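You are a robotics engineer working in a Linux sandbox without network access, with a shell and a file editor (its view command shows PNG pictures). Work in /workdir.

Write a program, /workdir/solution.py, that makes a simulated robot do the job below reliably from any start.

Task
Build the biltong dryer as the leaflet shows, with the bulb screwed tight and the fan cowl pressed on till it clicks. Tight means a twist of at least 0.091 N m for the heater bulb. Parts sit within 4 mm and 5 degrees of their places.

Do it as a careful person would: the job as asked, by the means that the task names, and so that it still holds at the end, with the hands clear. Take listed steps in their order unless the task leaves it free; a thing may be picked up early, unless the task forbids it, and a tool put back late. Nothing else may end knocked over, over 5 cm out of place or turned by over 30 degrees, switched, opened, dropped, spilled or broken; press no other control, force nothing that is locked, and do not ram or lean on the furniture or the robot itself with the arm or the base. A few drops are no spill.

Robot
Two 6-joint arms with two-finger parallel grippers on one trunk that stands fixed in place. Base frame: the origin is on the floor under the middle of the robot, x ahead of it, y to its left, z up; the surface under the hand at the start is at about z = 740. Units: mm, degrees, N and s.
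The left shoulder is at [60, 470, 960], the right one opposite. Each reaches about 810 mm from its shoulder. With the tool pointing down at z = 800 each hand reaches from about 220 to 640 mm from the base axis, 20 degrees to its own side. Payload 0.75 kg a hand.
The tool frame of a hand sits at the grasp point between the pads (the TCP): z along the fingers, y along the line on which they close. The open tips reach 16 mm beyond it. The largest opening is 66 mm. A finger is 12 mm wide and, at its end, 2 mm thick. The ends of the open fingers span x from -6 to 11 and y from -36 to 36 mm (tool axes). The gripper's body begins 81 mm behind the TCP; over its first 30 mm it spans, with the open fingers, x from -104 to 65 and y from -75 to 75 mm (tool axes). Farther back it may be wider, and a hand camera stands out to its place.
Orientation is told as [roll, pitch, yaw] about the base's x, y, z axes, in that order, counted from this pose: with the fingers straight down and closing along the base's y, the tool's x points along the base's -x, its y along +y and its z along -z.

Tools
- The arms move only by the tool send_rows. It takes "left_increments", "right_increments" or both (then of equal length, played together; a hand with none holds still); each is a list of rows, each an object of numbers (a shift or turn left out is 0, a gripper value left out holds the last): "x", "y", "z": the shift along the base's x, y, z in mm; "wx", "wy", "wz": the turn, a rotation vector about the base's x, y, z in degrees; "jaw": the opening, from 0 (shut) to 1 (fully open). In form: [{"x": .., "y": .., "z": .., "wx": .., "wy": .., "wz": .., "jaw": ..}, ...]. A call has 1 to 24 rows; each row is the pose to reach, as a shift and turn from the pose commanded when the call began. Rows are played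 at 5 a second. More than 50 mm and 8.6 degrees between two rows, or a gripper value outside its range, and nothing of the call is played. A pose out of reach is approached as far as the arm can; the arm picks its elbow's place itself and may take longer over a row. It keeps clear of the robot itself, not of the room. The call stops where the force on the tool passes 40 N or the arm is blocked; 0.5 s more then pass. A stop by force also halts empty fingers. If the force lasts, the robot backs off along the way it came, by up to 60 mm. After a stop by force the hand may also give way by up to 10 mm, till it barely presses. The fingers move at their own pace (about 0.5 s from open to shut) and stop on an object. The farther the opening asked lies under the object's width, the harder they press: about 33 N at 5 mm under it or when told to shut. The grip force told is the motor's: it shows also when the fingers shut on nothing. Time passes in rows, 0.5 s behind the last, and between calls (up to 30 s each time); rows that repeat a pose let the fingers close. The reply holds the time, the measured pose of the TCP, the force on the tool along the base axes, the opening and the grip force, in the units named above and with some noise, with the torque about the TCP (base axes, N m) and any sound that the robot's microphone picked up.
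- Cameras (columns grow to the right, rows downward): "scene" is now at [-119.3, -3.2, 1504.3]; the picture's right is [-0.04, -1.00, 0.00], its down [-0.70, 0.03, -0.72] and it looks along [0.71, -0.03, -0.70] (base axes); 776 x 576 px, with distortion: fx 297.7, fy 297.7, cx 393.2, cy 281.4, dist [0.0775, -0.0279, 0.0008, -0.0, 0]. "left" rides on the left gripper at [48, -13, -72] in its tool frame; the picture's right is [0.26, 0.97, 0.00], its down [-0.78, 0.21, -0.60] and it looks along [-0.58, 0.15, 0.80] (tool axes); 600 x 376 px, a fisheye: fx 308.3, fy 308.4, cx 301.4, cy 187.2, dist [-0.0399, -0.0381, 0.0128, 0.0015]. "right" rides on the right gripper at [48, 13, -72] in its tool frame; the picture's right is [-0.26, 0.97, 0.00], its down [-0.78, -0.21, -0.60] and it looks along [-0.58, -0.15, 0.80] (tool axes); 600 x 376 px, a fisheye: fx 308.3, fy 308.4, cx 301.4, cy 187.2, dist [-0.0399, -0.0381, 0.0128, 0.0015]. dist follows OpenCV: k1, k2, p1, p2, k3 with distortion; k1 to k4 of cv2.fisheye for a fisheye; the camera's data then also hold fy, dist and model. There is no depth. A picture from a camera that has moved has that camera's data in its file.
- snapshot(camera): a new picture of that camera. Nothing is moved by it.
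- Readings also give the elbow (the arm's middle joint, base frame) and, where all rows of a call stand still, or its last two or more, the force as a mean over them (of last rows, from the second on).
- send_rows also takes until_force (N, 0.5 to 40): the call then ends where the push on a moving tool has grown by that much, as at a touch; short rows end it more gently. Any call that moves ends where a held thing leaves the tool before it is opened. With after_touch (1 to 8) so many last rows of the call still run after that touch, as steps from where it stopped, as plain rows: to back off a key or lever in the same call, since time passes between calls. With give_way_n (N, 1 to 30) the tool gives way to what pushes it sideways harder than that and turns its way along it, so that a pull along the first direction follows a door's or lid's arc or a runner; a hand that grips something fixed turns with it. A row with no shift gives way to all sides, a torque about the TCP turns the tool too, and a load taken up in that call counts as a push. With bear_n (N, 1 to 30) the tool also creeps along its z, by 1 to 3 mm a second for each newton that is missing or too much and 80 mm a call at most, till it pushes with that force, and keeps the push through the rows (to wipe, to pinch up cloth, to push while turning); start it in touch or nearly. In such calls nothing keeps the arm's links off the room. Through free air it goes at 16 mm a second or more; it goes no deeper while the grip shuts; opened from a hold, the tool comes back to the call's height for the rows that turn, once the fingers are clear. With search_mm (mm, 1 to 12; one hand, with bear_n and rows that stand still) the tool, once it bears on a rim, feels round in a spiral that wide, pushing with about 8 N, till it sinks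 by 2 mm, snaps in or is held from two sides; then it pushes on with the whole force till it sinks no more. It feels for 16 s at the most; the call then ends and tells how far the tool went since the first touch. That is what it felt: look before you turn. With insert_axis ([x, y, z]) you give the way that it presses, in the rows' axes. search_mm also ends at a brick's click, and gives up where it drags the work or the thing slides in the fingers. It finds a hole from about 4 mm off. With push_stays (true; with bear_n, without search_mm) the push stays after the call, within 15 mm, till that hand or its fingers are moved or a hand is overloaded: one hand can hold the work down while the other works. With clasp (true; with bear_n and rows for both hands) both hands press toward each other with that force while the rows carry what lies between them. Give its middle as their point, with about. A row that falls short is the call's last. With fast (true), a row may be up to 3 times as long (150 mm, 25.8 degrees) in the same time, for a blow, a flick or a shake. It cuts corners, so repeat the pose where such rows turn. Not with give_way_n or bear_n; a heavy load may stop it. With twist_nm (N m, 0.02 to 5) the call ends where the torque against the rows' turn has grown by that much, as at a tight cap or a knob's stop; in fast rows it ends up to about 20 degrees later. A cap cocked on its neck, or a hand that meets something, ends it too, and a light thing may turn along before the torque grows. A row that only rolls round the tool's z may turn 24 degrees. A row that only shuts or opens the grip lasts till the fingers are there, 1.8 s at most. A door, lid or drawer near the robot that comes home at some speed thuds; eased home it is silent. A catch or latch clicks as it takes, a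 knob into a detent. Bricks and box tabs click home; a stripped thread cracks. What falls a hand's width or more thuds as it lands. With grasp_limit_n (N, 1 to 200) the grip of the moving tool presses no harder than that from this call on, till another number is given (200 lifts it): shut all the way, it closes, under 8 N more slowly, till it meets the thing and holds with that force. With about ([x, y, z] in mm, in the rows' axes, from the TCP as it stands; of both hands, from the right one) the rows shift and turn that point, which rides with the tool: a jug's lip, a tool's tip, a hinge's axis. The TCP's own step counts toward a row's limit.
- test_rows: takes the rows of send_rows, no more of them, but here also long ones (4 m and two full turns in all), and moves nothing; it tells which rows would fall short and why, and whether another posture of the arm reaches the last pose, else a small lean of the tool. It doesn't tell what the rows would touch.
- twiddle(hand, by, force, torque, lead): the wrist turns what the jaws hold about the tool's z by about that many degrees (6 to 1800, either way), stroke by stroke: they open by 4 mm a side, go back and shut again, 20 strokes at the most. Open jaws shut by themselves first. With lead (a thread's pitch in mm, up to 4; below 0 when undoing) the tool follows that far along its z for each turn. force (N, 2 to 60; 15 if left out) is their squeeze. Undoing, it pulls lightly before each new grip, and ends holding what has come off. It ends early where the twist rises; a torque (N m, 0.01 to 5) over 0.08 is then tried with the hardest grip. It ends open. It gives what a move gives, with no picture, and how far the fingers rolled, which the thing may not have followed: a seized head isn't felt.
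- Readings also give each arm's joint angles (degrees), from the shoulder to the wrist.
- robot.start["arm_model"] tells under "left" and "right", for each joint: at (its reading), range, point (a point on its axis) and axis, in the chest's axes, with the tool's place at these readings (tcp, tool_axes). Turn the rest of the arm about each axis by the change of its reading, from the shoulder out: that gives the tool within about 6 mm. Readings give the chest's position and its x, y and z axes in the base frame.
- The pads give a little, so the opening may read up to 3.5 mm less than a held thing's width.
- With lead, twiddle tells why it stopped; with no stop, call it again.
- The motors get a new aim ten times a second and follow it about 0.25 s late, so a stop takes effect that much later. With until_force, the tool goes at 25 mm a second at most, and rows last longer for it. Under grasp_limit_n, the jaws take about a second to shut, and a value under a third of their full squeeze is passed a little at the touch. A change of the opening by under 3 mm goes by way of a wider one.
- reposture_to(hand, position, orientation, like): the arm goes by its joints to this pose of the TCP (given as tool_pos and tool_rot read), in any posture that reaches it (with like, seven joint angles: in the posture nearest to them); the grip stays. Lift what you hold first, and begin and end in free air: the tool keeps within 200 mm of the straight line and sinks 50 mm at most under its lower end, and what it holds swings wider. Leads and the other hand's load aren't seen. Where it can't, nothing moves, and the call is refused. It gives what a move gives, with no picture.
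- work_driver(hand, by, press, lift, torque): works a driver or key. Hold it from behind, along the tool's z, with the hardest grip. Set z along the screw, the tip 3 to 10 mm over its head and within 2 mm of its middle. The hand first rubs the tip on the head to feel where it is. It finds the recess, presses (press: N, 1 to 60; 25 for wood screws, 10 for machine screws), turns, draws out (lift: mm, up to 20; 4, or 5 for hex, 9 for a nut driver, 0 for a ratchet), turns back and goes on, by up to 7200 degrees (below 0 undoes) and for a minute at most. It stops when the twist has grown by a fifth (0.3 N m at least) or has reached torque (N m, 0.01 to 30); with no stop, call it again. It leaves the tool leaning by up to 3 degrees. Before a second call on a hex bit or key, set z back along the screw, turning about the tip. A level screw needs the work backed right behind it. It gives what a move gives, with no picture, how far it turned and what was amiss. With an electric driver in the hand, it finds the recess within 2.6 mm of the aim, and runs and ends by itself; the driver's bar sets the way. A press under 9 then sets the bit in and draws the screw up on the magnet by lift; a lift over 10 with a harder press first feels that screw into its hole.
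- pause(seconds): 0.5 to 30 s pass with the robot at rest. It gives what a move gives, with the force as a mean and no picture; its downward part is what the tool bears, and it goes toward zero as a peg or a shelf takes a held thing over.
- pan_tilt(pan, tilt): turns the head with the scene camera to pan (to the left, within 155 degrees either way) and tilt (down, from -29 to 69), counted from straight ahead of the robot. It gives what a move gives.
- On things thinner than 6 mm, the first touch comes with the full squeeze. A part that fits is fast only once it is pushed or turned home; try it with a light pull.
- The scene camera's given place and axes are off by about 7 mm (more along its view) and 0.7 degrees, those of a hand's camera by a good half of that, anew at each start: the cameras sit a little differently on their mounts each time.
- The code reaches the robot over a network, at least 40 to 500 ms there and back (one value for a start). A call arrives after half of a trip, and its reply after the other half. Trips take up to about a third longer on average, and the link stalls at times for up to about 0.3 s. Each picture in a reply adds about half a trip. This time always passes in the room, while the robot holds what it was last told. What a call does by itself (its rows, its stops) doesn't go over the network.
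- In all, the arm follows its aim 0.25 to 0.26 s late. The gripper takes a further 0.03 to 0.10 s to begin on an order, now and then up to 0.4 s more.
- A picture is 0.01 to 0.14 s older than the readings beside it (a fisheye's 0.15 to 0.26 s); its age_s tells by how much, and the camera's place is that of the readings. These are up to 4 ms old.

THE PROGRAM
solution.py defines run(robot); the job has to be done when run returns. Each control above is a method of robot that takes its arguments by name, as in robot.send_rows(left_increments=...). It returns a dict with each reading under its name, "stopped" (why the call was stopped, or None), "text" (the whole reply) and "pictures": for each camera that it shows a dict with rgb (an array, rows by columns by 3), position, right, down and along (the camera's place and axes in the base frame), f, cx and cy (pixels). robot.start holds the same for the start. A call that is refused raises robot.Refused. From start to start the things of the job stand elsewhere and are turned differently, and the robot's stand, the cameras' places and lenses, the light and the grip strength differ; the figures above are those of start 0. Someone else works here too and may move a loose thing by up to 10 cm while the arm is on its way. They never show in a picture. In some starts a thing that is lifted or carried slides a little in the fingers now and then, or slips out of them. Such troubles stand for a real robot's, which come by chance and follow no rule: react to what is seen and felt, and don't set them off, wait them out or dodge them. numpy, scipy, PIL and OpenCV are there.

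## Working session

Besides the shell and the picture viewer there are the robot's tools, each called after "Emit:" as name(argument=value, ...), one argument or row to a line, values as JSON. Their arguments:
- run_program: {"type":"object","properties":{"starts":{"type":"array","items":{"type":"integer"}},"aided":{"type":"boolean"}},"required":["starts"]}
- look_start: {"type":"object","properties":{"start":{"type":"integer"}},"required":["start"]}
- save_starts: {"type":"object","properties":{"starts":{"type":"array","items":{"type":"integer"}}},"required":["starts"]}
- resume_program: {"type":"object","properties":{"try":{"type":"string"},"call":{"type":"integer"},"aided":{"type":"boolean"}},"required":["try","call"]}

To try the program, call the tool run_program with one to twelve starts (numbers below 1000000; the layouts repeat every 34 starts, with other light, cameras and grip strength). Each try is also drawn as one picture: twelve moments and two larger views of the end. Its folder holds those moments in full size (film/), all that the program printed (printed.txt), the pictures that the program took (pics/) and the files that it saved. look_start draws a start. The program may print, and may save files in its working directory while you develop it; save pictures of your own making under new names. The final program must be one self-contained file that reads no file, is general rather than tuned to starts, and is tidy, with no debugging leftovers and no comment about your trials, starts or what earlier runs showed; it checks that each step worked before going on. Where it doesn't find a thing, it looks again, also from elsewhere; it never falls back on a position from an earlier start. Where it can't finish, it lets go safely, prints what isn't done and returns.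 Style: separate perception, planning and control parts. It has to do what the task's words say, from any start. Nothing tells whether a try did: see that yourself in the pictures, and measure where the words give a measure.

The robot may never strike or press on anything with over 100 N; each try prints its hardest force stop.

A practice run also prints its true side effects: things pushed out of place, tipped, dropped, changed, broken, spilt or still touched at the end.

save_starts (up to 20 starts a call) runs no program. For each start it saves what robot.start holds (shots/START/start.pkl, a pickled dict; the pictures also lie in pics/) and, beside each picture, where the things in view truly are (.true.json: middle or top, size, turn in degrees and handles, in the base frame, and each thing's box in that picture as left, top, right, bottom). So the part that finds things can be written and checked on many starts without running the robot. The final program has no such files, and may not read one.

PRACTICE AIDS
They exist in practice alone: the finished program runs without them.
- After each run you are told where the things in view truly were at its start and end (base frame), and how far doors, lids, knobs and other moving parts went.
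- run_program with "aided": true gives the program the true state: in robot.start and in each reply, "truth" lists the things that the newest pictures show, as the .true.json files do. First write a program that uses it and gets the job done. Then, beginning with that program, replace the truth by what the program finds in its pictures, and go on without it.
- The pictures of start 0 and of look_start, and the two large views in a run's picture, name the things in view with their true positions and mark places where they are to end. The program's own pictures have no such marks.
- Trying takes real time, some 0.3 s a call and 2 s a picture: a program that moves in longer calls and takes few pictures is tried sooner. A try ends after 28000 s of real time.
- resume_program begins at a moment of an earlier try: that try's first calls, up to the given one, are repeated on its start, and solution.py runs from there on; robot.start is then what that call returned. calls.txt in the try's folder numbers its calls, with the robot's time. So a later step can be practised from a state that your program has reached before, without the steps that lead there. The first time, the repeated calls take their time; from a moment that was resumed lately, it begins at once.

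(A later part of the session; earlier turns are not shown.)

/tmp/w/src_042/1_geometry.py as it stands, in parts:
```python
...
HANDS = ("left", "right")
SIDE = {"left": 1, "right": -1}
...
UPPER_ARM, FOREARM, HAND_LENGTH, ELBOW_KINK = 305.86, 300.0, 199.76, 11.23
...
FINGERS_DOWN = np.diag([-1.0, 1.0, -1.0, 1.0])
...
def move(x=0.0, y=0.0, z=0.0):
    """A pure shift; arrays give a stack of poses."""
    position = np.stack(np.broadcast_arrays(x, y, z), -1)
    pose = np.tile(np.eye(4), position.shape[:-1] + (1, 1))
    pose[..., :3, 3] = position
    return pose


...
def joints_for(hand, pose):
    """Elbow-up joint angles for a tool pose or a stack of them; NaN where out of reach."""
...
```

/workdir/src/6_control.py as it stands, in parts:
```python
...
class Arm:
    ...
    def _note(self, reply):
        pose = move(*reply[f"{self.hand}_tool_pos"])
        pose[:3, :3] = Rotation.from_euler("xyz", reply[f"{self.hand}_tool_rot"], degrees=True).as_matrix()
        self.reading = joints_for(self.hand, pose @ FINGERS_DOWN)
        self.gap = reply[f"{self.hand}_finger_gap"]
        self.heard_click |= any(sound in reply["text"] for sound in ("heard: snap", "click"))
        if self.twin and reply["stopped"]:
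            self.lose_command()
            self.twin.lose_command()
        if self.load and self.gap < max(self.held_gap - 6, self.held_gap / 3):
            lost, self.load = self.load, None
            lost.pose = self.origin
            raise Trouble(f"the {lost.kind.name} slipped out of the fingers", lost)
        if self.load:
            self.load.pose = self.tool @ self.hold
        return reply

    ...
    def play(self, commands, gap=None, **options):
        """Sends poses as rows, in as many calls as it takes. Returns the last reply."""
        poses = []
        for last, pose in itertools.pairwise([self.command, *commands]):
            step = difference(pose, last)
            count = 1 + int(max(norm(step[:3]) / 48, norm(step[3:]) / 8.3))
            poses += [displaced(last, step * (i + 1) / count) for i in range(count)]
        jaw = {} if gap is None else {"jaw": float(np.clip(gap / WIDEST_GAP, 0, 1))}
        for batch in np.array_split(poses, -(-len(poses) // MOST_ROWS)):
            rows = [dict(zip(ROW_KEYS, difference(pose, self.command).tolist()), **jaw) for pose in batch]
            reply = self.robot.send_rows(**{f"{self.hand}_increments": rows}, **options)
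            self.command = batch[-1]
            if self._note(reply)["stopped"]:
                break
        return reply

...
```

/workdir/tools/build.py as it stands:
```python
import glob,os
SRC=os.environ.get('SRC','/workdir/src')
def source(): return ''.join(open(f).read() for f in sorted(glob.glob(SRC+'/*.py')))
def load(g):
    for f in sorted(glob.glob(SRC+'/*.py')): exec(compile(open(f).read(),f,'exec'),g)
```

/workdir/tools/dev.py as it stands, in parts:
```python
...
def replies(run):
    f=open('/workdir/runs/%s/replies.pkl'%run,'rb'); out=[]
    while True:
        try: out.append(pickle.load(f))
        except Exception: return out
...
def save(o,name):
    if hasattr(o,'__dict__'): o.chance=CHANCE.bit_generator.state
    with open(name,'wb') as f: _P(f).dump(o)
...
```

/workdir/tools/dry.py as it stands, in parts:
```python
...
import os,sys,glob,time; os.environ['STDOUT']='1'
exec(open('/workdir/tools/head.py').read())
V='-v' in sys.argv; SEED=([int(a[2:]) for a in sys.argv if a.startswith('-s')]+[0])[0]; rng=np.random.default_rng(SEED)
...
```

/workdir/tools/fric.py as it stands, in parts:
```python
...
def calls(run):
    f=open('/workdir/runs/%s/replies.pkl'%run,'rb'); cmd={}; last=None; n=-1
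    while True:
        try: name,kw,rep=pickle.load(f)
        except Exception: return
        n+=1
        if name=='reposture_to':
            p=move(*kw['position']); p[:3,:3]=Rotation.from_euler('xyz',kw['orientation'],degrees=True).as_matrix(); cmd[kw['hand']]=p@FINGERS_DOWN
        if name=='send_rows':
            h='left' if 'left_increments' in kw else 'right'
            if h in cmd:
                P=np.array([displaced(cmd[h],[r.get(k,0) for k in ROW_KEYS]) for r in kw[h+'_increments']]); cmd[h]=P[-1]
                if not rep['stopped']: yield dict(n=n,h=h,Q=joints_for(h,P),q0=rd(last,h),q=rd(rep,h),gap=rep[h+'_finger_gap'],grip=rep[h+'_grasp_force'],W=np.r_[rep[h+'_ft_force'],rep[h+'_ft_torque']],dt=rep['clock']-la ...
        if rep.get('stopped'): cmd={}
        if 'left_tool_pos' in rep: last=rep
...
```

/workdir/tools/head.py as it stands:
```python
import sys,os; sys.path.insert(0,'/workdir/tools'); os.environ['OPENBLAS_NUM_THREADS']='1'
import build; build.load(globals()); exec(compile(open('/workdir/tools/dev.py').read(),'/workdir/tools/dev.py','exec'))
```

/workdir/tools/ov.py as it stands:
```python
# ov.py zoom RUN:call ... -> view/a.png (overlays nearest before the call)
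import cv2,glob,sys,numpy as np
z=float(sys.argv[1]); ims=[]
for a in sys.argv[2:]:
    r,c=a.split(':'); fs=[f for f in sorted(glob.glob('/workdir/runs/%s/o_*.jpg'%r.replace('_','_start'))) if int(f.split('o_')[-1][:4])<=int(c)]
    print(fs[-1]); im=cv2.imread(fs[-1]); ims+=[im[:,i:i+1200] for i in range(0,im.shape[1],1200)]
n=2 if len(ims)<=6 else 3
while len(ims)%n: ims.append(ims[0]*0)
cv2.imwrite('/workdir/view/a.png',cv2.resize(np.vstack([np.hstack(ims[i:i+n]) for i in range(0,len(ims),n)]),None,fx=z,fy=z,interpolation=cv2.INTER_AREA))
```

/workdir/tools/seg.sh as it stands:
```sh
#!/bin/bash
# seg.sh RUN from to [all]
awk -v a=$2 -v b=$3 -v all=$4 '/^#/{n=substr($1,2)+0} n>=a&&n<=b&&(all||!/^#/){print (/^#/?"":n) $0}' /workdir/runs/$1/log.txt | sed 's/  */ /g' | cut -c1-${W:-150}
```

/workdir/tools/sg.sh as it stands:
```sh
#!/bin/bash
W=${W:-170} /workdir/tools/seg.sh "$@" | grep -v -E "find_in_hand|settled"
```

```bash
cd /workdir; W=260 tools/sg.sh 045_start64 322 346 all; grep -n "^#30[0-6]\|TAKE post" runs/045_start64/log.txt | head -12 | cut -c1-160; python tools/ov.py .45 045_64:328 045_64:333
```

```text
#322 snapshot cpu0.0 {'camera': 'right'}
#323 send l 22 cpu0.0 t745.9 [427.4, 318.7, 908.6] F [2.7, 0.3, -0.2] gap 66.0 
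#324 snapshot cpu0.0 {'camera': 'left'}
324 relate post:0.67(201)/0.62(235)/0.83(223) base:0.82(18)/0.95(90)/0.96(101) (-3.8 -2.2 -0.7 0 0.1 -0.1) (-0.3 -0.2 0.3 0 0 -0.1)
324 SIGHT [ -3.7 -3.1 29.6 -11.4 11.2 0.3]
#325 send r 7 cpu0.5 t748.8 [300.2, 239.5, 936.4] F [1.2, 6.0, -1.5] gap 19.4 
#326 send r 15 cpu0.0 t752.5 [293.6, 248.7, 939.4] F [-11.7, -29.3, -3.1] gap 19.4 
#327 snapshot cpu0.0 {'camera': 'left'}
#328 snapshot cpu0.0 {'camera': 'right'}
328 relate post:0.70(191)/0.78(229) base:0.85(23)/0.94(101) (-3.5 -1.6 0.1 0 0.1 0) (1.2 -0.6 -0.2 0.2 -1 -0.4)
328 SIGHT [ 2.6 1.4 30.4 -11.6 12.5 -0.2]
#329 send r 13 cpu0.5 t755.5 [290.4, 249.4, 938.3] F [7.9, 19.0, 2.8] gap 19.4 stopped in row 6 (right hand): the force on the tool passed its limit at 40 N ; CM 
329TROUBLE the right arm met something
#330 repo r 0 cpu0.0 t756.5 [290.6, 249.3, 939.5] F [-4.8, -10.6, -3.1] gap 19.4 
#331 send r 8 cpu0.0 t758.8 [290.4, 249.8, 949.7] F [-1.3, -4.2, -3.4] gap 19.4 
#332 snapshot cpu0.0 {'camera': 'left'}
#333 snapshot cpu0.0 {'camera': 'right'}
333 relate post:0.70(193)/0.83(219) base:0.85(23)/0.95(103) (-1.8 -1.4 -0.3 0.1 0.1 0) (-0.3 -0.4 -0.2 0.3 -0.1 -0.1)
333 SIGHT [ 5.5 3.2 41.1 -12. 11.9 0.7]
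#334 send r 20 cpu0.4 t761.2 [292.6, 246.3, 949.3] F [-11.9, -29.7, -3.3] gap 19.4 stopped in row 4 (right hand): the force on the tool passed its limit at 40 N ; CM 
334TROUBLE the right arm met something
#335 repo l 0 cpu0.0 t762.1 [427.6, 318.5, 908.7] F [2.0, -1.0, -1.0] gap 66.0 
#336 send l 18 cpu0.0 t766.4 [372.4, 397.0, 1017.4] F [14.2, -5.1, 2.4] gap 66.0 
#337 send l 17 cpu0.0 t770.5 [304.4, 452.5, 1075.9] F [1.8, 1.9, -2.4] gap 66.0 
#338 repo r 0 cpu0.0 t771.5 [292.2, 247.0, 950.9] F [7.0, 15.1, 0.1] gap 19.4 
#339 send r 19 cpu0.0 t772.9 [296.8, 242.8, 965.4] F [-14.8, -34.6, -3.5] gap 19.4 stopped in row 4 (right hand): the force on the tool passed its limit at 40 N ; CM 
339TROUBLE the right arm met something
#340 repo r 0 cpu0.0 t773.9 [296.9, 242.7, 963.9] F [-5.0, -10.3, -5.1] gap 19.4 
#341 send r 18 cpu0.0 t775.1 [298.3, 239.8, 969.4] F [-14.3, -31.9, -3.6] gap 19.4 stopped in row 3 (right hand): the force on the tool passed its limit at 40 N ; CM 
341TROUBLE the right arm met something
#342 repo r 0 cpu0.5 t776.6 [297.5, 240.1, 969.1] F [0.9, 1.2, -3.4] gap 19.4 
#343 send r 17 cpu0.1 t778.0 [294.8, 239.6, 993.6] F [2.8, 6.0, 5.1] gap 19.4 stopped in row 4 (right hand): the force on the tool passed its limit at 40 N ; CM 
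343TROUBLE the right arm met something
#344 repo r 0 cpu1.4 t780.3 [295.0, 239.2, 991.8] F [-7.7, -17.6, -6.9] gap 19.4 
#345 send r 24 cpu0.1 t786.0 [317.9, -66.7, 1038.6] F [18.7, 16.0, 1.1] gap 19.4 
#346 send r 24 cpu0.0 t791.5 [418.3, -305.9, 949.3] F [15.5, 12.5, -3.3] gap 19.4 
472:#300 snapshot cpu0.0 {'camera': 'left'}
473:#301 snapshot cpu0.0 {'camera': 'right'}
479:TAKE post [ 543.6 -233.   844.8] yaw -84.1 lean 0.1 [] right tilt 67 roll 0
480:#302 send l 13 cpu1.0 t690.4 [384.7, 354.5, 1016.4] F [14.8, -5.3, 1.9] gap 66.0   
481:#303 send l 13 cpu0.0 t693.7 [305.2, 452.4, 1075.2] F [4.3, -0.3, 0.9] gap 66.0   
482:#304 send r 14 cpu0.1 t697.2 [524.0, -170.1, 1047.8] F [-19.7, -5.1, -4.2] gap 66.1   
483:#305 send r 14 cpu0.0 t700.7 [551.7, -284.9, 936.5] F [-6.3, 0.6, -2.6] gap 66.1   
484:#306 snapshot cpu0.0 {'camera': 'right'}
597:TAKE post [ 537.4 -173.3  844.8] yaw -84.1 lean 0.1 [] right tilt 59 roll 0
700:TAKE post [525.  -54.  844.9] yaw -84.1 lean 0.1 [] left tilt 59 roll 0
774:TAKE post [ 491.4 -359.1  834.9] yaw -29.3 lean 0.1 [] right tilt 29 roll 0
847:TAKE post [ 531.2 -113.7  844.9] yaw -84.1 lean 0.1 [] right tilt 52 roll 0
/workdir/runs/045_start64/o_0328_relate.jpg
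/workdir/runs/045_start64/o_0333_relate.jpg
```

View /workdir/view/a.png

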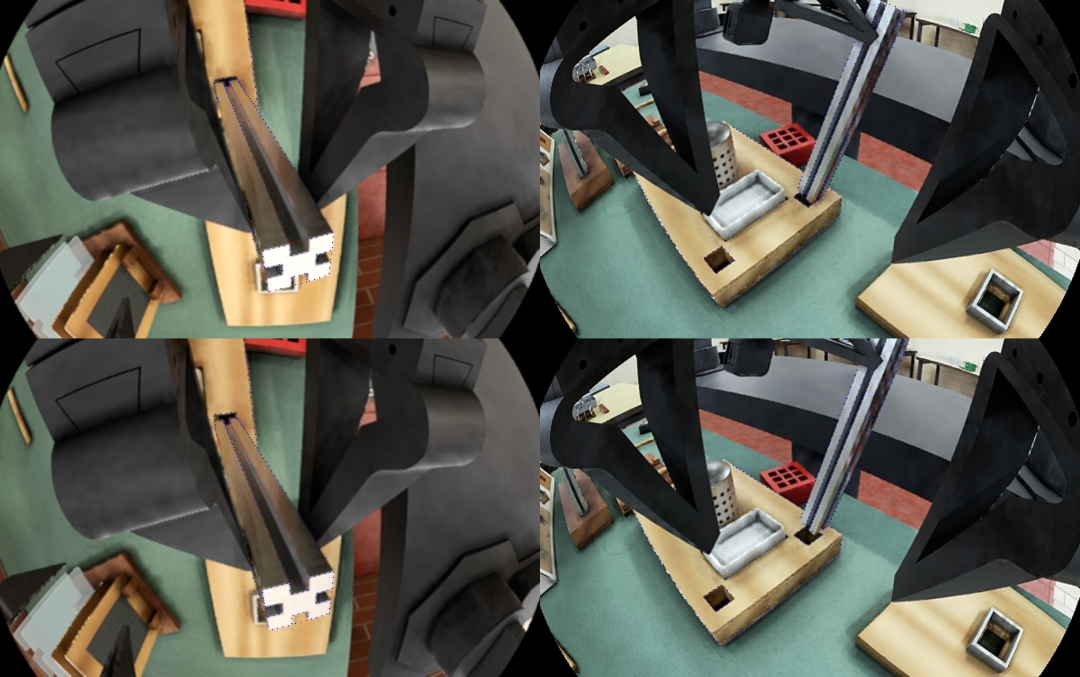

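```bash
cd /tmp/w/t1; cat > a.py <<'EOF'
exec(open('/workdir/tools/head.py').read())
import glob
def jr(rep,hand):
    pose=move(*rep[hand+'_tool_pos']); pose[:3,:3]=Rotation.from_euler('xyz',rep[hand+'_tool_rot'],degrees=True).as_matrix()
    return joints_for(hand,pose@FINGERS_DOWN)
D=[]
for i,d in enumerate(sorted(glob.glob('/workdir/runs/04[25]_*'))):
    R=replies(d.split('/')[-1])
    for n,(name,kw,rep) in enumerate(R):
        for h in HANDS:
            if h+'_increments' in kw:
                j=jr(rep,h); D.append([int(d.split('start')[1]),n,*j,norm(rep[h+'_ft_force']),SIDE[h]])
D=np.array(D); np.save('D.npy',D)
b=D[:,4]-ELBOW_KINK
for lo in range(10,60,3):
    m=(b>=lo)&(b<lo+3)
    if m.any(): print(lo,m.sum(),len(set(D[m,0])),np.percentile(D[m,8],[50,90,100]))
m=(D[:,0]==64)&(D[:,1]>318)&(D[:,1]<346); print(D[m])
EOF
STDOUT=1 python a.py; grep -c "passed its limit" /workdir/runs/0[34]*/log.txt | grep -v ":0"
```

```text
10 3 2 [17.5  20.01 20.63]
13 1 1 [28.83 28.83 28.83]
16 3 2 [29.87 31.34 31.7 ]
19 16 6 [21.14 29.89 32.51]
22 21 7 [16.43 30.58 37.79]
25 68 12 [17.31 25.83 33.26]
28 88 17 [12.26 25.31 35.1 ]
31 128 23 [13.91 24.4  32.19]
34 158 24 [12.15 22.86 32.99]
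37 318 24 [10.68 20.37 31.  ]
40 352 24 [10.76 20.56 31.96]
43 378 24 [ 9.36 20.41 33.31]
46 435 24 [ 9.32 22.15 31.72]
49 488 24 [ 9.19 20.7  28.73]
52 547 24 [ 8.89 19.85 27.84]
55 617 24 [ 7.37 17.4  27.21]
58 764 24 [ 7.4  15.74 24.82]
[[  64.    319.     68.37   57.68   37.02   22.62   31.14  136.39   29.61   -1.  ]
 [  64.    320.     68.26   57.71   36.25   23.12   31.89  135.92    6.9    -1.  ]
 [  64.    323.     19.71   17.54   96.48    5.56   73.08 -145.33    2.72    1.  ]
 [  64.    325.     68.28   57.99   36.52   22.48   31.12  136.48    6.3    -1.  ]
 [  64.    326.     69.21   61.11   29.74   19.04   34.31  140.6    31.7    -1.  ]
 [  64.    329.     69.4    60.25   32.08   20.55   32.28  138.36   20.77   -1.  ]
 [  64.    331.     69.37   60.36   29.7    19.65   34.45  139.62    5.56   -1.  ]
 [  64.    334.     68.86   58.84   32.99   22.47   32.82  137.16   32.17   -1.  ]
 [  64.    336.     13.9    -4.85  103.88   -1.21   83.69  -66.     15.28    1.  ]
 [  64.    337.      9.46  -22.02  109.37   -6.59   92.19   -5.02    3.55    1.  ]
 [  64.    339.     68.02   57.08   34.1    25.72   33.    134.97   37.79   -1.  ]
 [  64.    341.     67.71   55.82   35.99   27.11   32.36  134.19   35.14   -1.  ]
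 [  64.    343.     68.04   53.47   37.01   27.07   31.58  130.9     8.36   -1.  ]
 [  64.    345.     39.17   28.96   66.68   49.26   98.27   48.48   24.64   -1.  ]]
/workdir/runs/037_start37/log.txt:21
/workdir/runs/038_start35/log.txt:3
/workdir/runs/038_start37/log.txt:3
/workdir/runs/038_start39/log.txt:3
/workdir/runs/038_start42/log.txt:3
/workdir/runs/038_start44/log.txt:3
/workdir/runs/039_start34/log.txt:6
/workdir/runs/041_start106/log.txt:36
/workdir/runs/045_start64/log.txt:5
```

```bash
cd /workdir; W=150 tools/sg.sh 045_start79 75 125 all | grep -v "snapshot"; W=150 tools/sg.sh 045_start79 125 262
```

```text
75 refine base:0.93(198) (-0.4 -0.2 1 0 -0.1 -0.1)
#76 send l 2 cpu0.0 t232.4 [430.5, 169.3, 828.7] F [2.0, -0.6, -1.8] gap 58.2 
#77 send l 11 cpu0.0 t235.3 [435.8, 168.7, 790.7] F [-2.7, 2.3, -2.9] gap 58.2 
#78 send l 2 cpu0.0 t236.8 [435.6, 168.2, 790.8] F [2.7, -1.7, -0.6] gap 44.2 
#79 send l 14 cpu0.0 t240.4 [462.0, 162.7, 788.9] F [-2.6, -2.4, -3.2] gap 44.3 
80 refine base:0.81(219) (-5.8 0.4 2 -0.2 -0.3 -8.1)
#81 send l 2 cpu0.0 t242.0 [462.1, 162.8, 789.0] F [-3.4, 2.9, 0.1] gap 44.3 
#82 send l 2 cpu0.0 t243.7 [462.4, 163.0, 789.1] F [-1.4, 2.3, -1.7] gap 52.5 
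#83 send l 12 cpu0.0 t247.1 [456.8, 162.4, 827.9] F [0.2, -1.5, -3.5] gap 52.5 
#84 send l 2 cpu0.0 t248.4 [456.9, 162.7, 828.1] F [-0.2, 0.7, -1.5] gap 65.6 
85 refine base:0.89(192) (-0.1 0.1 0.4 0 0 0.1)
85TAKE base [463.2 157.9 764. ] yaw 95.5 lean 0.0 [0.73 0.91] left tilt 7 roll 0
#86 send l 15 cpu0.1 t252.7 [460.8, 101.5, 886.8] F [-0.3, -1.9, 3.8] gap 65.6 
#87 send l 14 cpu0.0 t256.2 [457.9, 164.8, 830.1] F [3.2, -2.2, -2.0] gap 65.6 
88 refine base:0.91(251) (-0.5 0.4 0.2 0 -0.1 -0.1)
#89 send l 2 cpu0.0 t258.0 [457.9, 164.9, 830.3] F [-5.7, 4.2, -4.2] gap 58.8 
#90 send l 11 cpu0.0 t261.0 [463.7, 160.7, 793.1] F [1.3, -0.5, -1.5] gap 58.8 
#91 send l 2 cpu0.0 t262.3 [463.7, 160.6, 793.1] F [0.7, -0.2, -0.9] gap 43.6 
#92 send l 11 cpu0.0 t265.3 [471.7, 180.1, 793.7] F [-7.4, 0.2, -4.0] gap 44.9 
93 refine base:0.82(256) (-1.5 0.5 -0.6 0.1 0.1 -7.6)
#94 send l 2 cpu0.1 t266.9 [471.8, 180.3, 793.8] F [-3.0, 2.2, -2.5] gap 44.9 
#95 send l 2 cpu0.0 t268.2 [471.9, 180.2, 793.9] F [-2.4, 1.9, -1.1] gap 53.1 
#96 send l 12 cpu0.0 t271.4 [466.1, 181.7, 833.2] F [-0.9, 0.8, -2.2] gap 53.1 
#97 send l 2 cpu0.0 t272.8 [466.2, 181.6, 833.4] F [-0.2, -0.5, -1.9] gap 66.0 
98 refine base:0.88(240) (0.6 0.1 0.4 0 0 0)
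98TAKE base [469.5 177.1 764.1] yaw 105.6 lean 0.0 [0.73 0.91] left tilt 7 roll 0
#99 send l 18 cpu0.1 t277.7 [487.6, 141.5, 882.2] F [-0.4, -0.8, 3.7] gap 66.0 
#100 send l 17 cpu0.0 t281.9 [457.8, 184.2, 829.5] F [4.3, -2.7, -1.2] gap 66.0 
101 refine base:0.97(243) (0.7 0.2 0.8 0 -0.1 0.1)
#102 send l 2 cpu0.0 t283.5 [457.9, 184.4, 829.5] F [5.2, -3.7, -1.8] gap 58.3 
#103 send l 11 cpu0.0 t286.5 [464.0, 183.8, 791.9] F [3.5, -2.0, -0.6] gap 58.3 
#104 send l 2 cpu0.0 t287.9 [463.8, 183.3, 791.9] F [3.9, -2.4, -0.4] gap 45.5 
#105 send l 12 cpu0.0 t291.1 [469.0, 181.6, 791.5] F [11.1, -5.1, 1.3] gap 44.0 
106 refine base:0.35(231) (-5.5 -0.3 -0.1 -0.3 -0.2 -6.1)
#107 send l 2 cpu0.0 t292.7 [468.9, 181.6, 791.5] F [-3.5, 2.2, -0.2] gap 44.0 
#108 send l 2 cpu0.0 t294.1 [469.0, 181.6, 791.6] F [-2.3, 1.6, -1.9] gap 51.9 
#109 send l 12 cpu0.0 t297.4 [463.8, 179.7, 831.7] F [7.3, -5.5, 0.3] gap 51.9 
#110 send l 2 cpu0.0 t298.8 [463.7, 179.9, 831.6] F [9.3, -8.0, 0.4] gap 66.0 
111 refine base:0.92(198) (-0.2 -0.3 0.4 0 0 -11)
111TAKE base [470.3 176.5 764. ] yaw 106.2 lean 0.0 [0.73 0.91] left tilt 7 roll 0
#112 send l 16 cpu0.2 t303.3 [460.6, 179.5, 851.9] F [3.4, -3.1, 4.3] gap 66.0 
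#113 send l 15 cpu0.0 t307.0 [464.4, 181.4, 830.3] F [-0.3, -0.4, -2.9] gap 66.0 
114 refine base:0.89(242) (-0.5 0.2 0.5 0 0 0)
#115 send l 2 cpu0.0 t308.8 [464.5, 181.4, 830.6] F [-0.4, -0.4, -2.6] gap 58.1 
#116 send l 11 cpu0.0 t311.9 [469.9, 181.0, 789.7] F [6.7, -6.2, -1.8] gap 58.1 
#117 send l 3 cpu0.0 t313.3 [469.4, 181.4, 790.7] F [0.6, 0.2, -2.8] gap 58.1 
#118 send l 2 cpu0.0 t314.7 [469.4, 181.3, 790.8] F [-2.9, 2.7, -0.7] gap 45.4 
#119 send l 12 cpu0.0 t317.9 [474.6, 181.3, 790.4] F [5.4, -1.0, 1.1] gap 44.1 
120 refine base:0.75(185) (-4.9 -0.8 0 -0.6 -0.2 -17)
#121 send l 2 cpu0.1 t319.5 [474.7, 181.3, 790.4] F [-3.8, 2.5, -2.6] gap 44.1 
#122 send l 2 cpu0.0 t321.2 [474.8, 181.2, 790.6] F [-2.5, 1.0, -0.6] gap 52.0 
#123 send l 12 cpu0.0 t324.4 [469.8, 178.3, 830.6] F [10.0, -7.9, 0.3] gap 52.0 
#124 send l 2 cpu0.0 t325.6 [469.5, 178.5, 830.3] F [9.8, -6.9, 0.3] gap 66.0 
125 refine base:0.85(203) (0.7 0.4 0.3 0 0 0.1)
125TAKE base [470.7 176.2 764. ] yaw 106.6 lean 0.0 [0.73 0.91] left tilt 7 roll 0
125 refine base:0.85(203) (0.7 0.4 0.3 0 0 0.1)
125TAKE base [470.7 176.2 764. ] yaw 106.6 lean 0.0 [0.73 0.91] left tilt 7 roll 0
127 refine base:0.88(193) (-0.6 0.7 0.5 -0.1 -0.1 -0.1)
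132 refine base:0.57(203) (0.5 -0.5 -0.9 0 -0.2 -14)
137 refine base:0.81(206) (0.5 -0.5 0.3 0 -0.1 -1.4)
137TAKE base [475.6 172.5 763.9] yaw 108.8 lean 0.1 [0.73 0.91] left tilt 14 roll 0
139 refine base:0.92(181) (0.3 -0.3 1.1 -0.1 -0.1 0.1)
144 refine base:0.89(207) (-1.6 -1.5 0.1 -0.7 -0.1 -14)
149 refine base:0.90(216) (-0.2 -0.5 0.4 -0.1 0 -0.1)
149TAKE base [473.7 175.4 764.1] yaw 111.4 lean 0.1 [0.73 0.91] left tilt 14 roll 0
152 refine base:0.84(202) (-0.6 -0.4 0.4 0.1 -0.1 -0.1)
157 refine base:0.75(211) (-1.7 -2.6 0.7 -0.4 0.1 -15)
162 refine base:0.84(237) (0.4 0.3 0.3 0 0 0.2)
162TAKE base [475.8 164.9 764. ] yaw 114.2 lean 0.0 [0.73 0.91] left tilt 7 roll 0
165 refine base:0.90(236) (0 0.8 0.4 0 0 0.1)
171 refine base:0.80(213) (-0.3 0.7 0.8 -0.3 0.4 -13)
176 refine base:0.92(189) (-0.2 -0.9 0.3 0 0 0.1)
176TAKE base [475.3 164.4 764. ] yaw 116.1 lean 0.0 [0.73 0.91] left tilt 0 roll 0
178 refine base:0.91(217) (0.1 -0.1 0.7 0.1 -0.1 -0.1)
183 refine base:0.87(251) (-2.4 -2.7 0.1 -0.2 0.1 -9.3)
188 refine base:0.89(233) (-0.1 -0.7 0.4 -0.1 0 0.1)
188TAKE base [473.9 162.1 764.1] yaw 119.6 lean 0.1 [0.73 0.91] left tilt 0 roll 0
191 refine base:0.90(227) (0 -0.2 0.2 0.1 -0.1 -0.1)
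196 refine base:0.82(243) (-0.7 -0.8 -0.1 -0.1 -0.3 -3.3)
198 refine base:0.82(269) (-1.5 -3.9 -0.8 0.1 0.4 -10)
203 refine base:0.93(247) (0.2 0.4 0.4 0.1 0 0.1)
203TAKE base [455.3 150.3 764.1] yaw 133.6 lean 0.1 [0.73 0.91] left tilt 7 roll 0
205 refine base:0.91(255) (-0.5 -0.3 0.3 -0.1 -0.1 -0.2)
211 refine base:0.79(257) (-1.1 -0.2 -1.2 -0.1 0.3 -4.2)
213 refine base:0.81(258) (-2 -1.6 -2.4 0 0.4 -8.1)
218 refine base:0.89(251) (0.3 0.2 0.4 0 -0.1 0)
218TAKE base [396.9 133.6 764.1] yaw 160.8 lean 0.1 [0.73 0.91] left tilt 0 roll 0
221 refine base:0.92(196) (0.4 0.3 0.9 0 -0.1 0)
226 refine base:0.48(221) (2.9 0.1 0.1 -0.1 0.1 -6.2)
231 refine base:0.89(205) (-0.5 -0.3 0.3 0 0 -9.1)
231TROUBLE the base doesn't get to where it is slid
239REFOUND base [379.7 123.5 763.8] yaw 164.0 lean 0.1 [0.81 0.88]
239TAKE base [379.7 123.5 763.8] yaw 164.0 lean 0.1 [0.81 0.88] left tilt 0 roll 0
242 refine base:0.91(226) (0.1 -1 0.6 -0.1 -0.2 0.1)
247 refine base:0.79(254) (-0.3 1.8 0.2 0.1 0.3 -5.6)
252 refine base:0.94(238) (0.2 0 0.4 0 0 0.1)
252TAKE base [373.5 126.4 764.1] yaw 172.9 lean 0.0 [0.81 0.88] left tilt 0 roll 0
255 refine base:0.91(229) (-0.2 0.5 0.6 0 -0.2 -0.1)
260 refine base:0.83(245) (0.5 -1.2 -1.2 0 0.2 -3.1)
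```

```bash
cd /workdir; W=190 tools/sg.sh 045_start64 565 660; echo; W=190 tools/sg.sh 045_start97 565 612
```

```text
565 relate mesh :0.76(64)/0.86(45) base:0.89(41)/0.83(42) post:0.00(0)/0.70(75) post:0.73(33)/0.60(6) post:0.64(76)/0.76(148) post:0.29(10)/0.82(79) mesh :0.68(30)/0.79(30) (0.6 -1.4 0 0.3 0
565 LETGO [ 0.3 0.5 0.6 0.2 -0.2 -0.1]
565CHECK mesh panel [-0.1 0.1 0.6 0.2 -0.2 -0.1]
565CHECKPOINT 565 mesh panel
565TAKE notched pane [566.9 445.7 836.2] yaw -74.1 lean 0.0 [] left tilt 14 roll 0
570 refine notch:0.62(87) (0 -1 0.1 0.2 -0.3 0.2)
579 relate notch:0.49(53)/0.21(64) base:0.81(17)/0.90(47) post:0.00(0)/0.76(173) post:0.00(0)/0.41(40) post:0.36(7)/0.60(117) post:0.18(7)/0.36(7) mesh :0.00(0)/0.86(33) mesh :0.72(21)/0.19(
579 SIGHT [ 3.2 1. 185.5 -0. -0.3 0.1]
582 relate notch:0.49(53)/0.26(70) base:0.81(17)/0.86(47) post:0.00(0)/0.77(167) post:0.00(0)/0.41(35) post:0.50(16)/0.63(117) post:0.00(0)/0.33(5) mesh :0.00(0)/0.84(28) mesh :0.00(1)/0.24(
582 SIGHT [ 11.5 11.6 176.4 0. -0.3 5.5]
582 post_top post:0.00(0)/0.78(164) (-0.1 -0.1 0 0.3 0.1 -2.9)
582 post_top post:0.00(0)/0.78(165) (-0.1 -0.1 0 0.3 0.1 -2.9)
582 post_top post:0.48(17)/0.63(116) (-0.1 0 0 0.2 0.1 0.2)
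582 post_top post:0.48(17)/0.64(116) (-0.1 0 0 0.2 0.1 0.2)
582 SPAN [-180.1 0.3]
586 CARRIED [ 0.5 -1. 113.8 -0. -0.2 0. ] dq [-0. 0.2 -0. -0.1 -0.1 -0. ]
591 relate notch:0.48(54)/0.30(76)/0.61(73) base:0.80(16)/0.92(46)/0.71(10) post:0.00(0)/0.61(150)/0.53(28) post:0.00(0)/0.36(10)/0.86(79) post:0.33(2)/0.56(122)/0.38(57) post:0.00(0)/0.40(6
591 SIGHT [ 0.2 -1. 113.3 -0.1 0.6 0.1]
591 post_top post:0.00(0)/0.65(146)/0.44(35) (0 -0.1 0 0.5 0.2 -1.8)
591 post_top post:0.00(0)/0.66(147)/0.45(36) (0 -0.1 0 0.6 0.3 -1.9)
591 post_top post:0.38(4)/0.57(123)/0.44(51) (-0.1 0 0 0.2 0.1 0.2)
591 post_top post:0.38(4)/0.58(122)/0.41(52) (-0.1 0 0 0.2 0.1 0.2)
591 SPAN [-180.5 1.1]
592INSERTED [-3.4 1.2 0.7 0. 0.2 0.2]
598 relate notch:0.35(82)/0.06(30) base:0.77(18)/0.71(10) post:0.87(48)/0.43(3) post:0.00(0)/0.92(81) post:0.00(0)/0.45(61) post:0.00(0)/0.70(46) mesh :0.83(38)/0.89(60) mesh :0.00(0)/0.86(2
598 relate notch:0.34(84)/0.06(29) base:0.81(17)/0.71(10) post:0.84(47)/0.43(3) post:0.00(0)/0.89(80) post:0.00(0)/0.45(61) post:0.00(0)/0.73(45) mesh :0.83(38)/0.89(60) mesh :0.00(0)/0.86(2
598 LETGO [ 2. -0.7 5.5 -0.1 -0.5 -0. ]
598CHECK notched pane [ 1.3 -0.6 5.5 -0.1 -0.5 -0. ]
598TROUBLE the notched pane doesn't sit in its place
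616REFOUND notched pane [322.8 130.6 859.3] yaw 87.3 lean 3.2 [0.7 0.46]
616CHECK notched pane [-0.4 -4.2 7.1 -2.3 -1.8 -0.5]
616TAKE notched pane [322.8 130.6 859.3] yaw 87.3 lean 3.2 [0.7 0.46] left tilt 0 roll -2
619 refine notch:0.22(93) (-1.1 -3 -0.1 0 0.2 1.6)
619TROUBLE the notched pane isn't where it was
629REFOUND notched pane [320. 131.4 854.5] yaw 88.4 lean 2.5 [0.7 0.53]
629CHECK notched pane [ 0.3 -1.3 2.3 -2.3 -0. 0.5]
629TAKE notched pane [605.4 456.7 836.2] yaw -74.1 lean 0.0 [] left tilt 29 roll 0
632 refine notch:0.64(93) (-0.4 0 0 0.2 -0.2 0.3)
642 relate notch:0.48(60)/0.16(104) base:0.73(11)/0.86(25) post:0.00(0)/0.37(34) post:0.00(0)/0.72(43) post:0.72(21)/0.61(115) post:0.75(20)/0.58(69) mesh :0.33(2)/0.77(18) mesh :0.87(34)/0.
642 SIGHT [ -1.2 0.9 187.4 0.3 0.1 0.4]
645 relate notch:0.48(59)/0.24(104) base:0.67(8)/0.80(26) post:0.00(0)/0.39(40) post:0.00(0)/0.68(46) post:0.72(21)/0.58(116) post:0.00(0)/0.56(69) mesh :0.33(2)/0.77(18) mesh :0.90(46)/0.86
645 SIGHT [ 10.9 12.8 176.6 -0.1 0.1 5.7]
645 post_top post:0.00(0)/0.70(52) (0 0 0 -0.6 -0.4 -0.7)
645 post_top post:0.00(0)/0.69(51) (0 0 0 -0.5 -0.4 -0.7)
645 post_top post:0.00(0)/0.45(71) (0 0 0 -0.1 0.2 0.5)
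645 post_top post:0.00(0)/0.39(73) (-0.1 0 0 -0.6 1.6 0.4)
645 SPAN [178.1 1.4]
648 CARRIED [ -1.4 -1.5 112.9 -0.1 0.1 0.1] dq [-0. -0.2 0.6 -0. -0.2 -0.1]
651 relate notch:0.51(59)/0.38(82) base:0.78(14)/0.87(27) post:0.00(0)/0.43(38) post:0.00(0)/0.47(15) post:0.73(26)/0.58(114) post:0.67(20)/0.50(72) mesh :0.29(3)/0.68(18) mesh :0.77(43)/0.8
651 SIGHT [ -0.7 -0.1 113.2 -0.1 -0.2 0.1]
651 post_top post:0.00(0)/0.33(20) (0 0 0 0.3 -0.9 0.3)
651 post_top post:0.00(0)/0.38(22) (0 0 0 0 -0.4 0.1)
651 post_top post:0.67(23)/0.49(74) (0 -0.1 0 -0.1 0.1 0)
651 post_top post:0.47(34)/0.36(70) (-0.2 -0.1 0 -0.2 2.1 -1.1)
651 SPAN [178.3 -0.3]
652INSERTED [ 2.2 -1.6 0.6 -0.1 -0.1 0.3]
658 relate notch:0.66(88)/0.83(37) base:0.91(41)/0.86(25) post:0.00(7)/0.37(39) post:0.65(78)/0.61(14) post:0.53(26)/0.54(113) post:0.44(5)/0.51(72) mesh :0.91(50)/0.76(17) mesh :0.87(27)/0.
658 LETGO [-1.4 -0.2 0.8 -0.1 0.4 0. ]
658CHECK notched pane [-0.7 -0.1 0.7 -0.1 0.4 0. ]
658CHECKPOINT 658 notched pane
658TAKE rod [ 365.4 -281. 745.2] yaw -10.8 lean 0.3 [0.82 0.91] right tilt 29 roll 0

569 refine notch:0.69(95) (-0.1 0.3 -0.3 0.2 0 0.1)
577 relate notch:0.74(91)/0.45(87) base:0.00(0)/0.83(43) post:0.67(11)/0.57(134) post:0.00(0)/0.00(0) post:0.00(0)/0.67(131) post:0.76(25)/0.00(0) mesh :0.00(0)/0.85(29) mesh :0.92(68)/0.60(
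577 SIGHT [ 1.7 -2.1 180.3 -0.3 -0.4 0.5]
581 relate notch:0.80(92)/0.32(77) base:0.20(1)/0.81(43) post:0.77(74)/0.65(130) post:0.00(0)/0.00(0) post:0.00(0)/0.68(129) post:0.78(28)/0.00(0) mesh :0.00(0)/0.85(29) mesh :0.91(60)/0.52(
581 SIGHT [-11. 12. 178.8 0.1 0.1 -5.4]
581 post_top post:0.76(76)/0.65(131) (0 0 0 0 0 -0.3)
581 post_top post:0.76(76)/0.65(131) (0 0 0 0 0 -0.3)
581 post_top post:0.00(0)/0.70(132) (-0.1 0 0 0.1 0 0.7)
581 post_top post:0.00(0)/0.71(125) (-0.1 0 0 0.3 0.1 0.8)
581 SPAN [179.8 0.3]
584 CARRIED [ 0.7 -1. 112.5 -0.4 -0.2 -0. ] dq [-0. 0.3 -0. 0.1 0.1 -0.2]
586 relate notch:0.61(93)/0.47(82) base:0.00(0)/0.79(43) post:0.67(11)/0.57(114) post:0.00(0)/0.00(0) post:0.00(0)/0.54(108) post:0.08(8)/0.00(0) mesh :0.00(0)/0.75(12) mesh :0.86(45)/0.50(1
586 SIGHT [ 1.3 -0.7 107.7 -0.9 -0.5 0.1]
586 post_top post:0.60(16)/0.52(111) (0.1 0 0 -0.1 0 0)
586 post_top post:0.61(14)/0.53(111) (0.1 0 0 -0.1 0 0)
586 post_top post:0.00(0)/0.52(103) (0 0 0 -0.4 -0.2 0.5)
586 post_top post:0.00(0)/0.39(105) (0 0 0 -0.7 2.9 0.8)
586 SPAN [180.7 -0.9]
588INSERTED [-1. -0.1 -1.5 -0. -0.1 0.2]
594 relate notch:0.35(89)/0.00(33) base:0.00(0)/0.83(43) post:0.00(0)/0.62(72) post:0.00(0)/0.33(11) post:0.74(46)/0.28(74) post:0.00(0)/0.40(11) mesh :0.89(43)/0.55(7) mesh :0.83(20)/0.53(1
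594 relate notch:0.34(93)/0.28(36) base:0.00(1)/0.81(43) post:0.00(0)/0.64(93) post:0.00(0)/0.33(11) post:0.79(43)/0.29(87) post:0.00(0)/0.50(12) mesh :0.91(43)/0.33(5) mesh :0.83(20)/0.46(9
594 LETGO [ 2. -1.2 12.4 0.4 -0.2 0. ]
594CHECK notched pane [ 1.7 -1.7 12.4 0.4 -0.2 0. ]
594TROUBLE the notched pane doesn't sit in its place
605REFOUND notched pane [355.4 66.3 852.9] yaw -175.3 lean 0.6 [0.7 0.69]
605CHECK notched pane [ 0.5 0.6 0.1 -0.5 -0.1 0.1]
605TAKE rod [270.4 703.7 746.5] yaw 105.2 lean 0.1 [0.9 0.97] left tilt 14 roll 0
608 refine rod:0.97(128) (0 0.3 0.9 0 0.1 0)
```

```bash
cd /workdir; python tools/ov.py .55 045_64:598 045_97:594; cat src/4_finding*
```

```text
/workdir/runs/045_start64/o_0598_relate.jpg
/workdir/runs/045_start97/o_0594_relate.jpg


# ======================================================================================
# Perception: finding things
# ======================================================================================

WORK_AREA = np.array([[150.0, -720.0], [860.0, 720.0]])
ON_TABLE = (15, 15, 0.1, 0.05, 0.05, 6)
ON_ANYTHING = (15, 15, 6, 6, 6, 8)
LEVEL = (15, 15, 3, 0.5, 0.5, 8)
ROUGHLY = (15, 15, 12, 2, 1, 6)
NUDGED = (5, 5, 0.7, 0.5, 0.5, 4)
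IN_HAND = (3, 0.4, 3, 0.4, 3, 0.4)
ALONG_AXIS = (0.05, 0.05, 5, 0.01, 0.01, 0.01)
SEATED = collections.defaultdict(lambda: (2, 2, 2, 2, 2, 2), {
    POST: (1, 1, 3, 0.5, 0.5, 0.1), ROD: (3, 1, 2, 0.01, 0.5, 1), MESH: (1, 0.5, 3, 0.02, 1, 0.3), PANE: (1, 0.3, 3, 0.02, 1, 0.3)})
ROCKING = (0.3, 0.3, 0.02, 2, 2, 1.5)
UNSTEADY = (0.4, 0.4, 0.4, 0.07, 0.07, 0.07)


def around(point, span):
    return np.array([point[:2] - span, point[:2] + span])


def accounted_for(picture, scene, colour, height):
    """A mask of the pixels where known things may show this colour, or may hide what is at this height."""
    mask = np.zeros(picture.rgb.shape[:2], np.uint8)
    share = np.linspace(0, 1, 5)[:, None, None]
    for thing in scene + picture.screens:
        eye = apply(inv(thing.pose), picture.eye)[0]
        for solid in thing.kind.bulk:
            if solid.colour in (colour, BLUE, UNSEEN) or apply(thing.pose, solid.corners)[:, 2].max() > height - 2:
                edges = solid.outline(eye)
                points = apply(thing.pose, (edges[:, 0] * share + edges[:, 1] * (1 - share)).reshape(-1, 3))
                if np.any(unit(points - picture.eye) @ picture.pose[:3, 2] > 0.4):
                    pixels = picture.project(points)
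                    polygon = pixels[np.argsort(bearing(pixels - pixels.mean(0)))]
                    cv2.fillPoly(mask, [np.clip(polygon, -1e4, 1e4).round().astype(np.int32)], 1)
    return cv2.dilate(mask, np.ones((3, 3), np.uint8))


def plan_view(pictures, scene, colour, xs, ys, height):
    """How much the pictures show of a colour at each point of a level grid."""
    points = grid(xs, ys, [height])
    total, weights = 0.25 * 0.05, 0.05
    for picture in pictures:
        pixels = np.float32(picture.project(points)).reshape(len(xs), len(ys), 2)
        hidden = cv2.remap(accounted_for(picture, scene, colour, height), pixels, None, cv2.INTER_NEAREST)
        detail = picture.focal[0] * (picture.eye[2] - height) / np.sum((points - picture.eye) ** 2, 1)
        weight = np.clip(detail, 0, 1).reshape(hidden.shape) * (hidden == 0) * picture.contains(pixels)
        shown = cv2.remap(likeness(colour, picture.rgb * picture.gain), pixels, None, cv2.INTER_LINEAR)
        total, weights = total + weight * shown, weights + weight
    return np.float32(total / weights)


def likely_poses(kind, look, pictures, scene, area, floor):
    """The poses within an area at which a look's probes score best, each with its score."""
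    cell = 3.0 if kind.radius < 70 else 5.0
    pad = int(max(norm(points[:, :2], axis=1).max() for _, _, points in look.probes) / cell) + 2
    xs, ys = (np.arange(low - pad * cell, high + pad * cell, cell) for low, high in area.T)
    shape = (len(xs) - 2 * pad, len(ys) - 2 * pad)
    layers = {(colour, z): plan_view(pictures, scene, colour, xs, ys, floor + z)
              for colour, z in {(colour, z) for colour, _, points in look.probes for z in points[:, 2]}}
    best, best_yaw = np.full(shape, -1, np.float32), np.zeros(shape, np.float32)
    for yaw in np.arange(0, look.period or 1, 5 if kind.radius > 55 else 15):
        score = np.zeros(shape, np.float32)
        for colour, weight, points in look.probes:
            cells = np.round(apply(turn(Z, yaw), points)[:, :2] / cell).astype(int) + pad
            score += np.float32(weight / len(points)) * sum(
                layers[colour, z][i:i + shape[0], j:j + shape[1]] for (i, j), z in zip(cells, points[:, 2]))
        best_yaw[score > best] = yaw
        best = np.maximum(best, score)
    for _ in range(4):
        i, j = np.unravel_index(best.argmax(), shape)
        if best[i, j] > 0.25:
            yield best[i, j], move(xs[i + pad], ys[j + pad], floor) @ turn(Z, float(best_yaw[i, j])) @ look.attitude
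        cv2.circle(best, (int(j), int(i)), 8, -1, cv2.FILLED)


def agreement(outlines):
    """The share of the outlines' points that lie on edges in the pictures."""
    return sum(outline.agreeing().sum() for outline in outlines) / (sum(len(o.points) for o in outlines) + 4)


def level(thing):
    """A rod looks the same however it has rolled; its grips count on its y lying level."""
    if thing.kind is ROD:
        thing.pose = thing.pose @ move(z=5) @ turn(X, -bearing(thing.pose[2, [2, 1]])) @ move(z=-5)


def new_group(kind):
    """A thing that is yet to be found, with the parts that come standing in it."""
    return [Thing(kind, np.eye(4))] + [Thing(held, place) for held, place in kind.holds]


def put_at(group, pose):
    """Moves things as one, so that the first of them has the pose."""
    change = pose @ inv(group[0].pose)
    for thing in group:
        thing.pose = change @ thing.pose


def nearest_alike(kind, pose, reference):
    """Of the poses in which a thing looks the same, the one that is turned least from the reference."""
    return min(pose @ turn(Z, np.arange(0, 360, kind.period or 3)), key=lambda other: norm(other - reference))


def could_lie_there(thing, scene):
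    """Whether a thing at its pose rests on something, and isn't a known thing seen once more."""
    centres, radii = thing.beads
    twins = [other for other in scene if other.kind is thing.kind and np.all(np.abs(other.middle - thing.middle) < (7, 7, 20))]
    return min(clearance(centres, radii, scene), (centres[:, 2] - radii).min() - TABLE_Z) < 6 and not twins


def spot(group, pictures, scene, area, spread, floors=(0,), guesses=()):
    """Looks for things that move as one and that the scene lacks. Where they aren't seen, they stay and this is False."""
    thing, best, found = group[0], 0.22, None
    before = thing.pose
    candidates = [(0.7, pose) for pose in guesses]
    for look, floor in itertools.product(thing.kind.looks, floors):
        candidates += likely_poses(thing.kind, look, pictures, scene, area, TABLE_Z + floor)
    for score, pose in sorted(candidates, key=lambda candidate: -candidate[0]):
        if score < best:
            break
        put_at(group, nearest_alike(thing.kind, pose, before))
        blur = 8 * max(picture.focal[0] / norm(thing.middle - picture.eye) for picture in pictures)
        alone = spread is ON_ANYTHING and clearance(*thing.beads, scene) > 6
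        freedom = Freedom(group, move(*thing.middle), LEVEL if alone else spread)
        quality = agreement(fit(pictures, group, [freedom], scene + group, (2 + blur, 2 + blur / 2, 2)))
        if quality > (0.55 if thing.kind in STEADY else 0.45) and score * quality > best and could_lie_there(thing, scene):
            best, found = score * quality, thing.pose
            thing.note = (score, quality)
    put_at(group, before if found is None else found)
    level(thing)
    return found is not None


def find_table(picture):
    """The table top as a solid: the hull of the large green areas."""
    xs, ys = np.arange(100.0, 1100, 8), np.arange(-1000.0, 1000, 8)
    green = np.uint8(plan_view([picture], [], GREEN, xs, ys, TABLE_Z) > 0.6)
    _, labels = cv2.connectedComponents(cv2.dilate(cv2.erode(green, np.ones((4, 4))), np.ones((14, 14))))
    areas = np.bincount(labels.ravel(), labels.ravel() > 0)
    i, j = np.nonzero((areas[labels] > areas.max() / 10) & cv2.erode(green, np.ones((3, 3))))
    corners = cv2.approxPolyDP(cv2.convexHull(np.float32(np.c_[xs[i], ys[j]])), 6, True)[:, 0]
    return Solid(GREEN, [(x, y, z) for x, y in corners for z in (0, 2 * TABLE_Z)])


def find_mount(calibration, picture, gap):
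    """Finds where a hand's camera sits, from how it shows the open fingers."""
    fingers = hand_pieces(np.eye(4), gap)[:2]
    picture.pose, picture.arms, picture.finger_places = calibration.given_mount, [], []
    freedom = Freedom([picture], picture.pose, (4, 4, 4, 0.35, 0.35, 0.35))
    quality = agreement(fit([picture], fingers, [freedom], fingers, (40, 25, 12, 8, 5, 3, 2, 2)))
    calibration.mount = picture.pose
    return quality


def coarse_turn(picture, scene):
    """The turn of a camera that best lays the colours of known things on those in its picture."""
    pixels = grid(np.arange(4, picture.size[0], 9), np.arange(4, picture.size[1], 9))
    rays = picture.rays(pixels)
    _, colours, _ = first_hits(scene, picture.eye, rays)
    landing = picture.eye[:2] + rays[:, :2] * (TABLE_Z - picture.eye[2]) / np.minimum(rays[:, 2:], -1e-3)
    known = np.where(colours == GREEN, np.all((landing > WORK_AREA[0]) & (landing < WORK_AREA[1]), 1), colours <= WHITE)
    rays, colours = rays[known], colours[known]
    shown = np.stack([cv2.blur(likeness(colour, picture.rgb * picture.gain), (7, 7)) for colour in range(WHITE + 1)])
    shown[:, accounted_for(picture, [], BLACK, 0) > 0] = 0.5

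    def score(vector):
        seen_at = picture.project(picture.eye + rays @ from_twist(np.r_[0, 0, 0, vector])[:3, :3])
        column, row = np.clip(seen_at, 0, picture.size - 1).astype(int).T
        return np.where(picture.contains(seen_at), shown[colours, row, column], 0.5) @ np.where(colours == GREEN, 0.4, 1)

    best = np.zeros(3)
    for step, count in ((3.0, 5), (1.0, 2)):
        best = max(best + step * grid(*[np.arange(-count, count + 1)] * 3), key=score)
    return best


def register(picture, calibration, landmarks):
    """Adds a picture to an arm's calibration, which may still be far off."""
    if len(calibration.members) < 3:
        picture.pose = displaced(picture.pose, np.r_[0, 0, 0, coarse_turn(picture, landmarks + [PLATFORM])])
    fit([picture], landmarks, [Freedom([picture], picture.pose, (15, 15, 15, 3, 3, 3))], landmarks, (24, 16, 10, 6))
    calibration.learn(picture)


def adjust(pictures, calibrations, groups, slack, reaches):
    """Fits the arms' calibrations, the pictures and the groups of things to one another."""
    things = [thing for group in groups for thing in group.members]
    return fit(pictures, things, list(calibrations) + groups + slack, things + [PLATFORM], reaches)


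def refine(group, pictures, scene, spread):
    """Lays things that move as one on close pictures. Where these don't show them, they stay and this is False."""
    before = group[0].pose
    freedom = Freedom(group, move(*group[0].middle), spread)
    shown = agreement(fit(pictures, group[:1], [freedom], scene, (14, 8, 5, 3, 2))) > 0.35
    if not shown:
        put_at(group, before)
    level(group[0])
    return shown


def landmarks_for(kind, dryer):
    """The parts of the dryer by which a kind's place is best told."""
    kinds = (LID,) if kind in (FAN, COWL) else (BASE, POST, MESH) if kind in (MESH, PANE, ROD, LID) else (BASE,)
    return [part for part in dryer if part.kind in kinds]


def find_in_hand(part, pinch, picture, scene):
    """Lays a held part on its hand's picture, also where it has slid down between the fingers."""
    held, findings = part.pose, []
    for drop in range(0, int(min(30, part.kind.height / 2 + 5)), 4):
        part.pose = move(z=-drop) @ held
        shown = agreement(fit([picture], [part], [Freedom([part], pinch, IN_HAND)], scene, (12, 6, 3, 2)))
        findings.append((shown - 0.06 - 0.002 * drop, part.pose) if drop else (max(shown, 0.3), held))
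        if shown > 0.85:
            break
    part.pose = max(findings, key=lambda finding: finding[0])[1]


def relate(part, frame, spread, dryer, landmarks, pictures, scene):
    """Measures a part against landmarks of the dryer, in its own hand's picture and in further ones.

    Returns how the hand's pose has to be corrected, and how well the part and the dryer were seen.
    """
    corrected = frame
    for _ in range(4):
        hand, own = Freedom([pictures[0], part], corrected, (1.5, 1.5, 1.5, 0.2, 0.2, 0.2)), Freedom([part], corrected, spread)
        freedoms = [hand, own, Freedom(dryer, dryer[0].pose, (2, 2, 0.02, 0.01, 0.01, 1))]
        freedoms += [Freedom([picture], picture.pose, (1.5, 1.5, 1.5, 0.25, 0.25, 0.25)) for picture in pictures[1:]]
        outlines = fit(pictures, [part] + landmarks, freedoms, scene, (14, 8, 5, 3, 2, 2))
        corrected = hand.frame
        if norm(own.used) < 4:
            break
    return (corrected @ inv(frame), agreement([outline for outline in outlines if outline.thing is part]),
            agreement([outline for outline in outlines if outline.thing is not part]))


def post_top(post, pictures, scene):
    """How well a post is seen, and where its top is as it leans in its socket."""
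    upright, findings = post.pose, []
    for reaches, bonus in (((4, 3, 2, 2), 0.04), ((12, 8, 5, 3, 2, 2), 0)):
        outlines = fit(pictures, [post], [Freedom([post], upright @ move(z=8), ROCKING)], scene, reaches)
        findings.append((agreement(outlines) + bonus, (post.pose @ move(z=POST.height))[:3, 3]))
        post.pose = upright
    return max(findings, key=lambda finding: finding[0])


def sits_at(part, goal):
    """Whether a part, as measured, is in a place. A bulb or a cowl that is only set on may lean and stand higher."""
    offset = inv(goal) @ nearest_alike(part.kind, part.pose, goal)
    corners = part.kind.bounds.corners
    shifts = apply(offset, corners) - corners
    aside, up = {BULB: (5, 10), COWL: (5, 9), FAN: (5, 7), ROD: (3.5, 7), DISH: (3.5, 3.2)}.get(part.kind, (3.5, 4.5))
    return norm(shifts.mean(0)[:2]) < aside and np.abs(shifts[:, 2]).max() < up and abs(bearing(offset[:3, 0])) < 6


class Eyes:
    """Takes pictures and gives each the pose that its camera truly had."""

    def __init__(self, robot, arms):
        self.robot, self.arms = robot, arms
        self.head_error = np.eye(4)
        self.gains = {}
        self.biases = {hand: [] for hand in HANDS}

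    def take(self, camera):
        return self.develop(camera, self.robot.snapshot(camera=camera)["pictures"][camera])

    def develop(self, camera, data):
        screens = [piece for hand, arm in self.arms.items() if hand != camera for piece in arm.pieces()]
        if camera == "scene":
            picture = Picture(data, camera_pose(data) @ self.head_error, screens)
        else:
            arm = self.arms[camera]
            tool = camera_pose(data) @ inv(arm.calibration.given_mount)
            self.biases[camera].append(tool_pose(camera, arm.reading)[:3, 3] - tool[:3, 3])
            arm.reading = joints_for(camera, move(*np.median(self.biases[camera], 0)) @ tool)
            picture = Picture(data, arm.calibration.camera(arm.reading), screens, arm.pieces()[:2], arm.reading)
        picture.balance(self.gains.get(camera))
        self.gains.setdefault(camera, picture.gain)
        return picture
```

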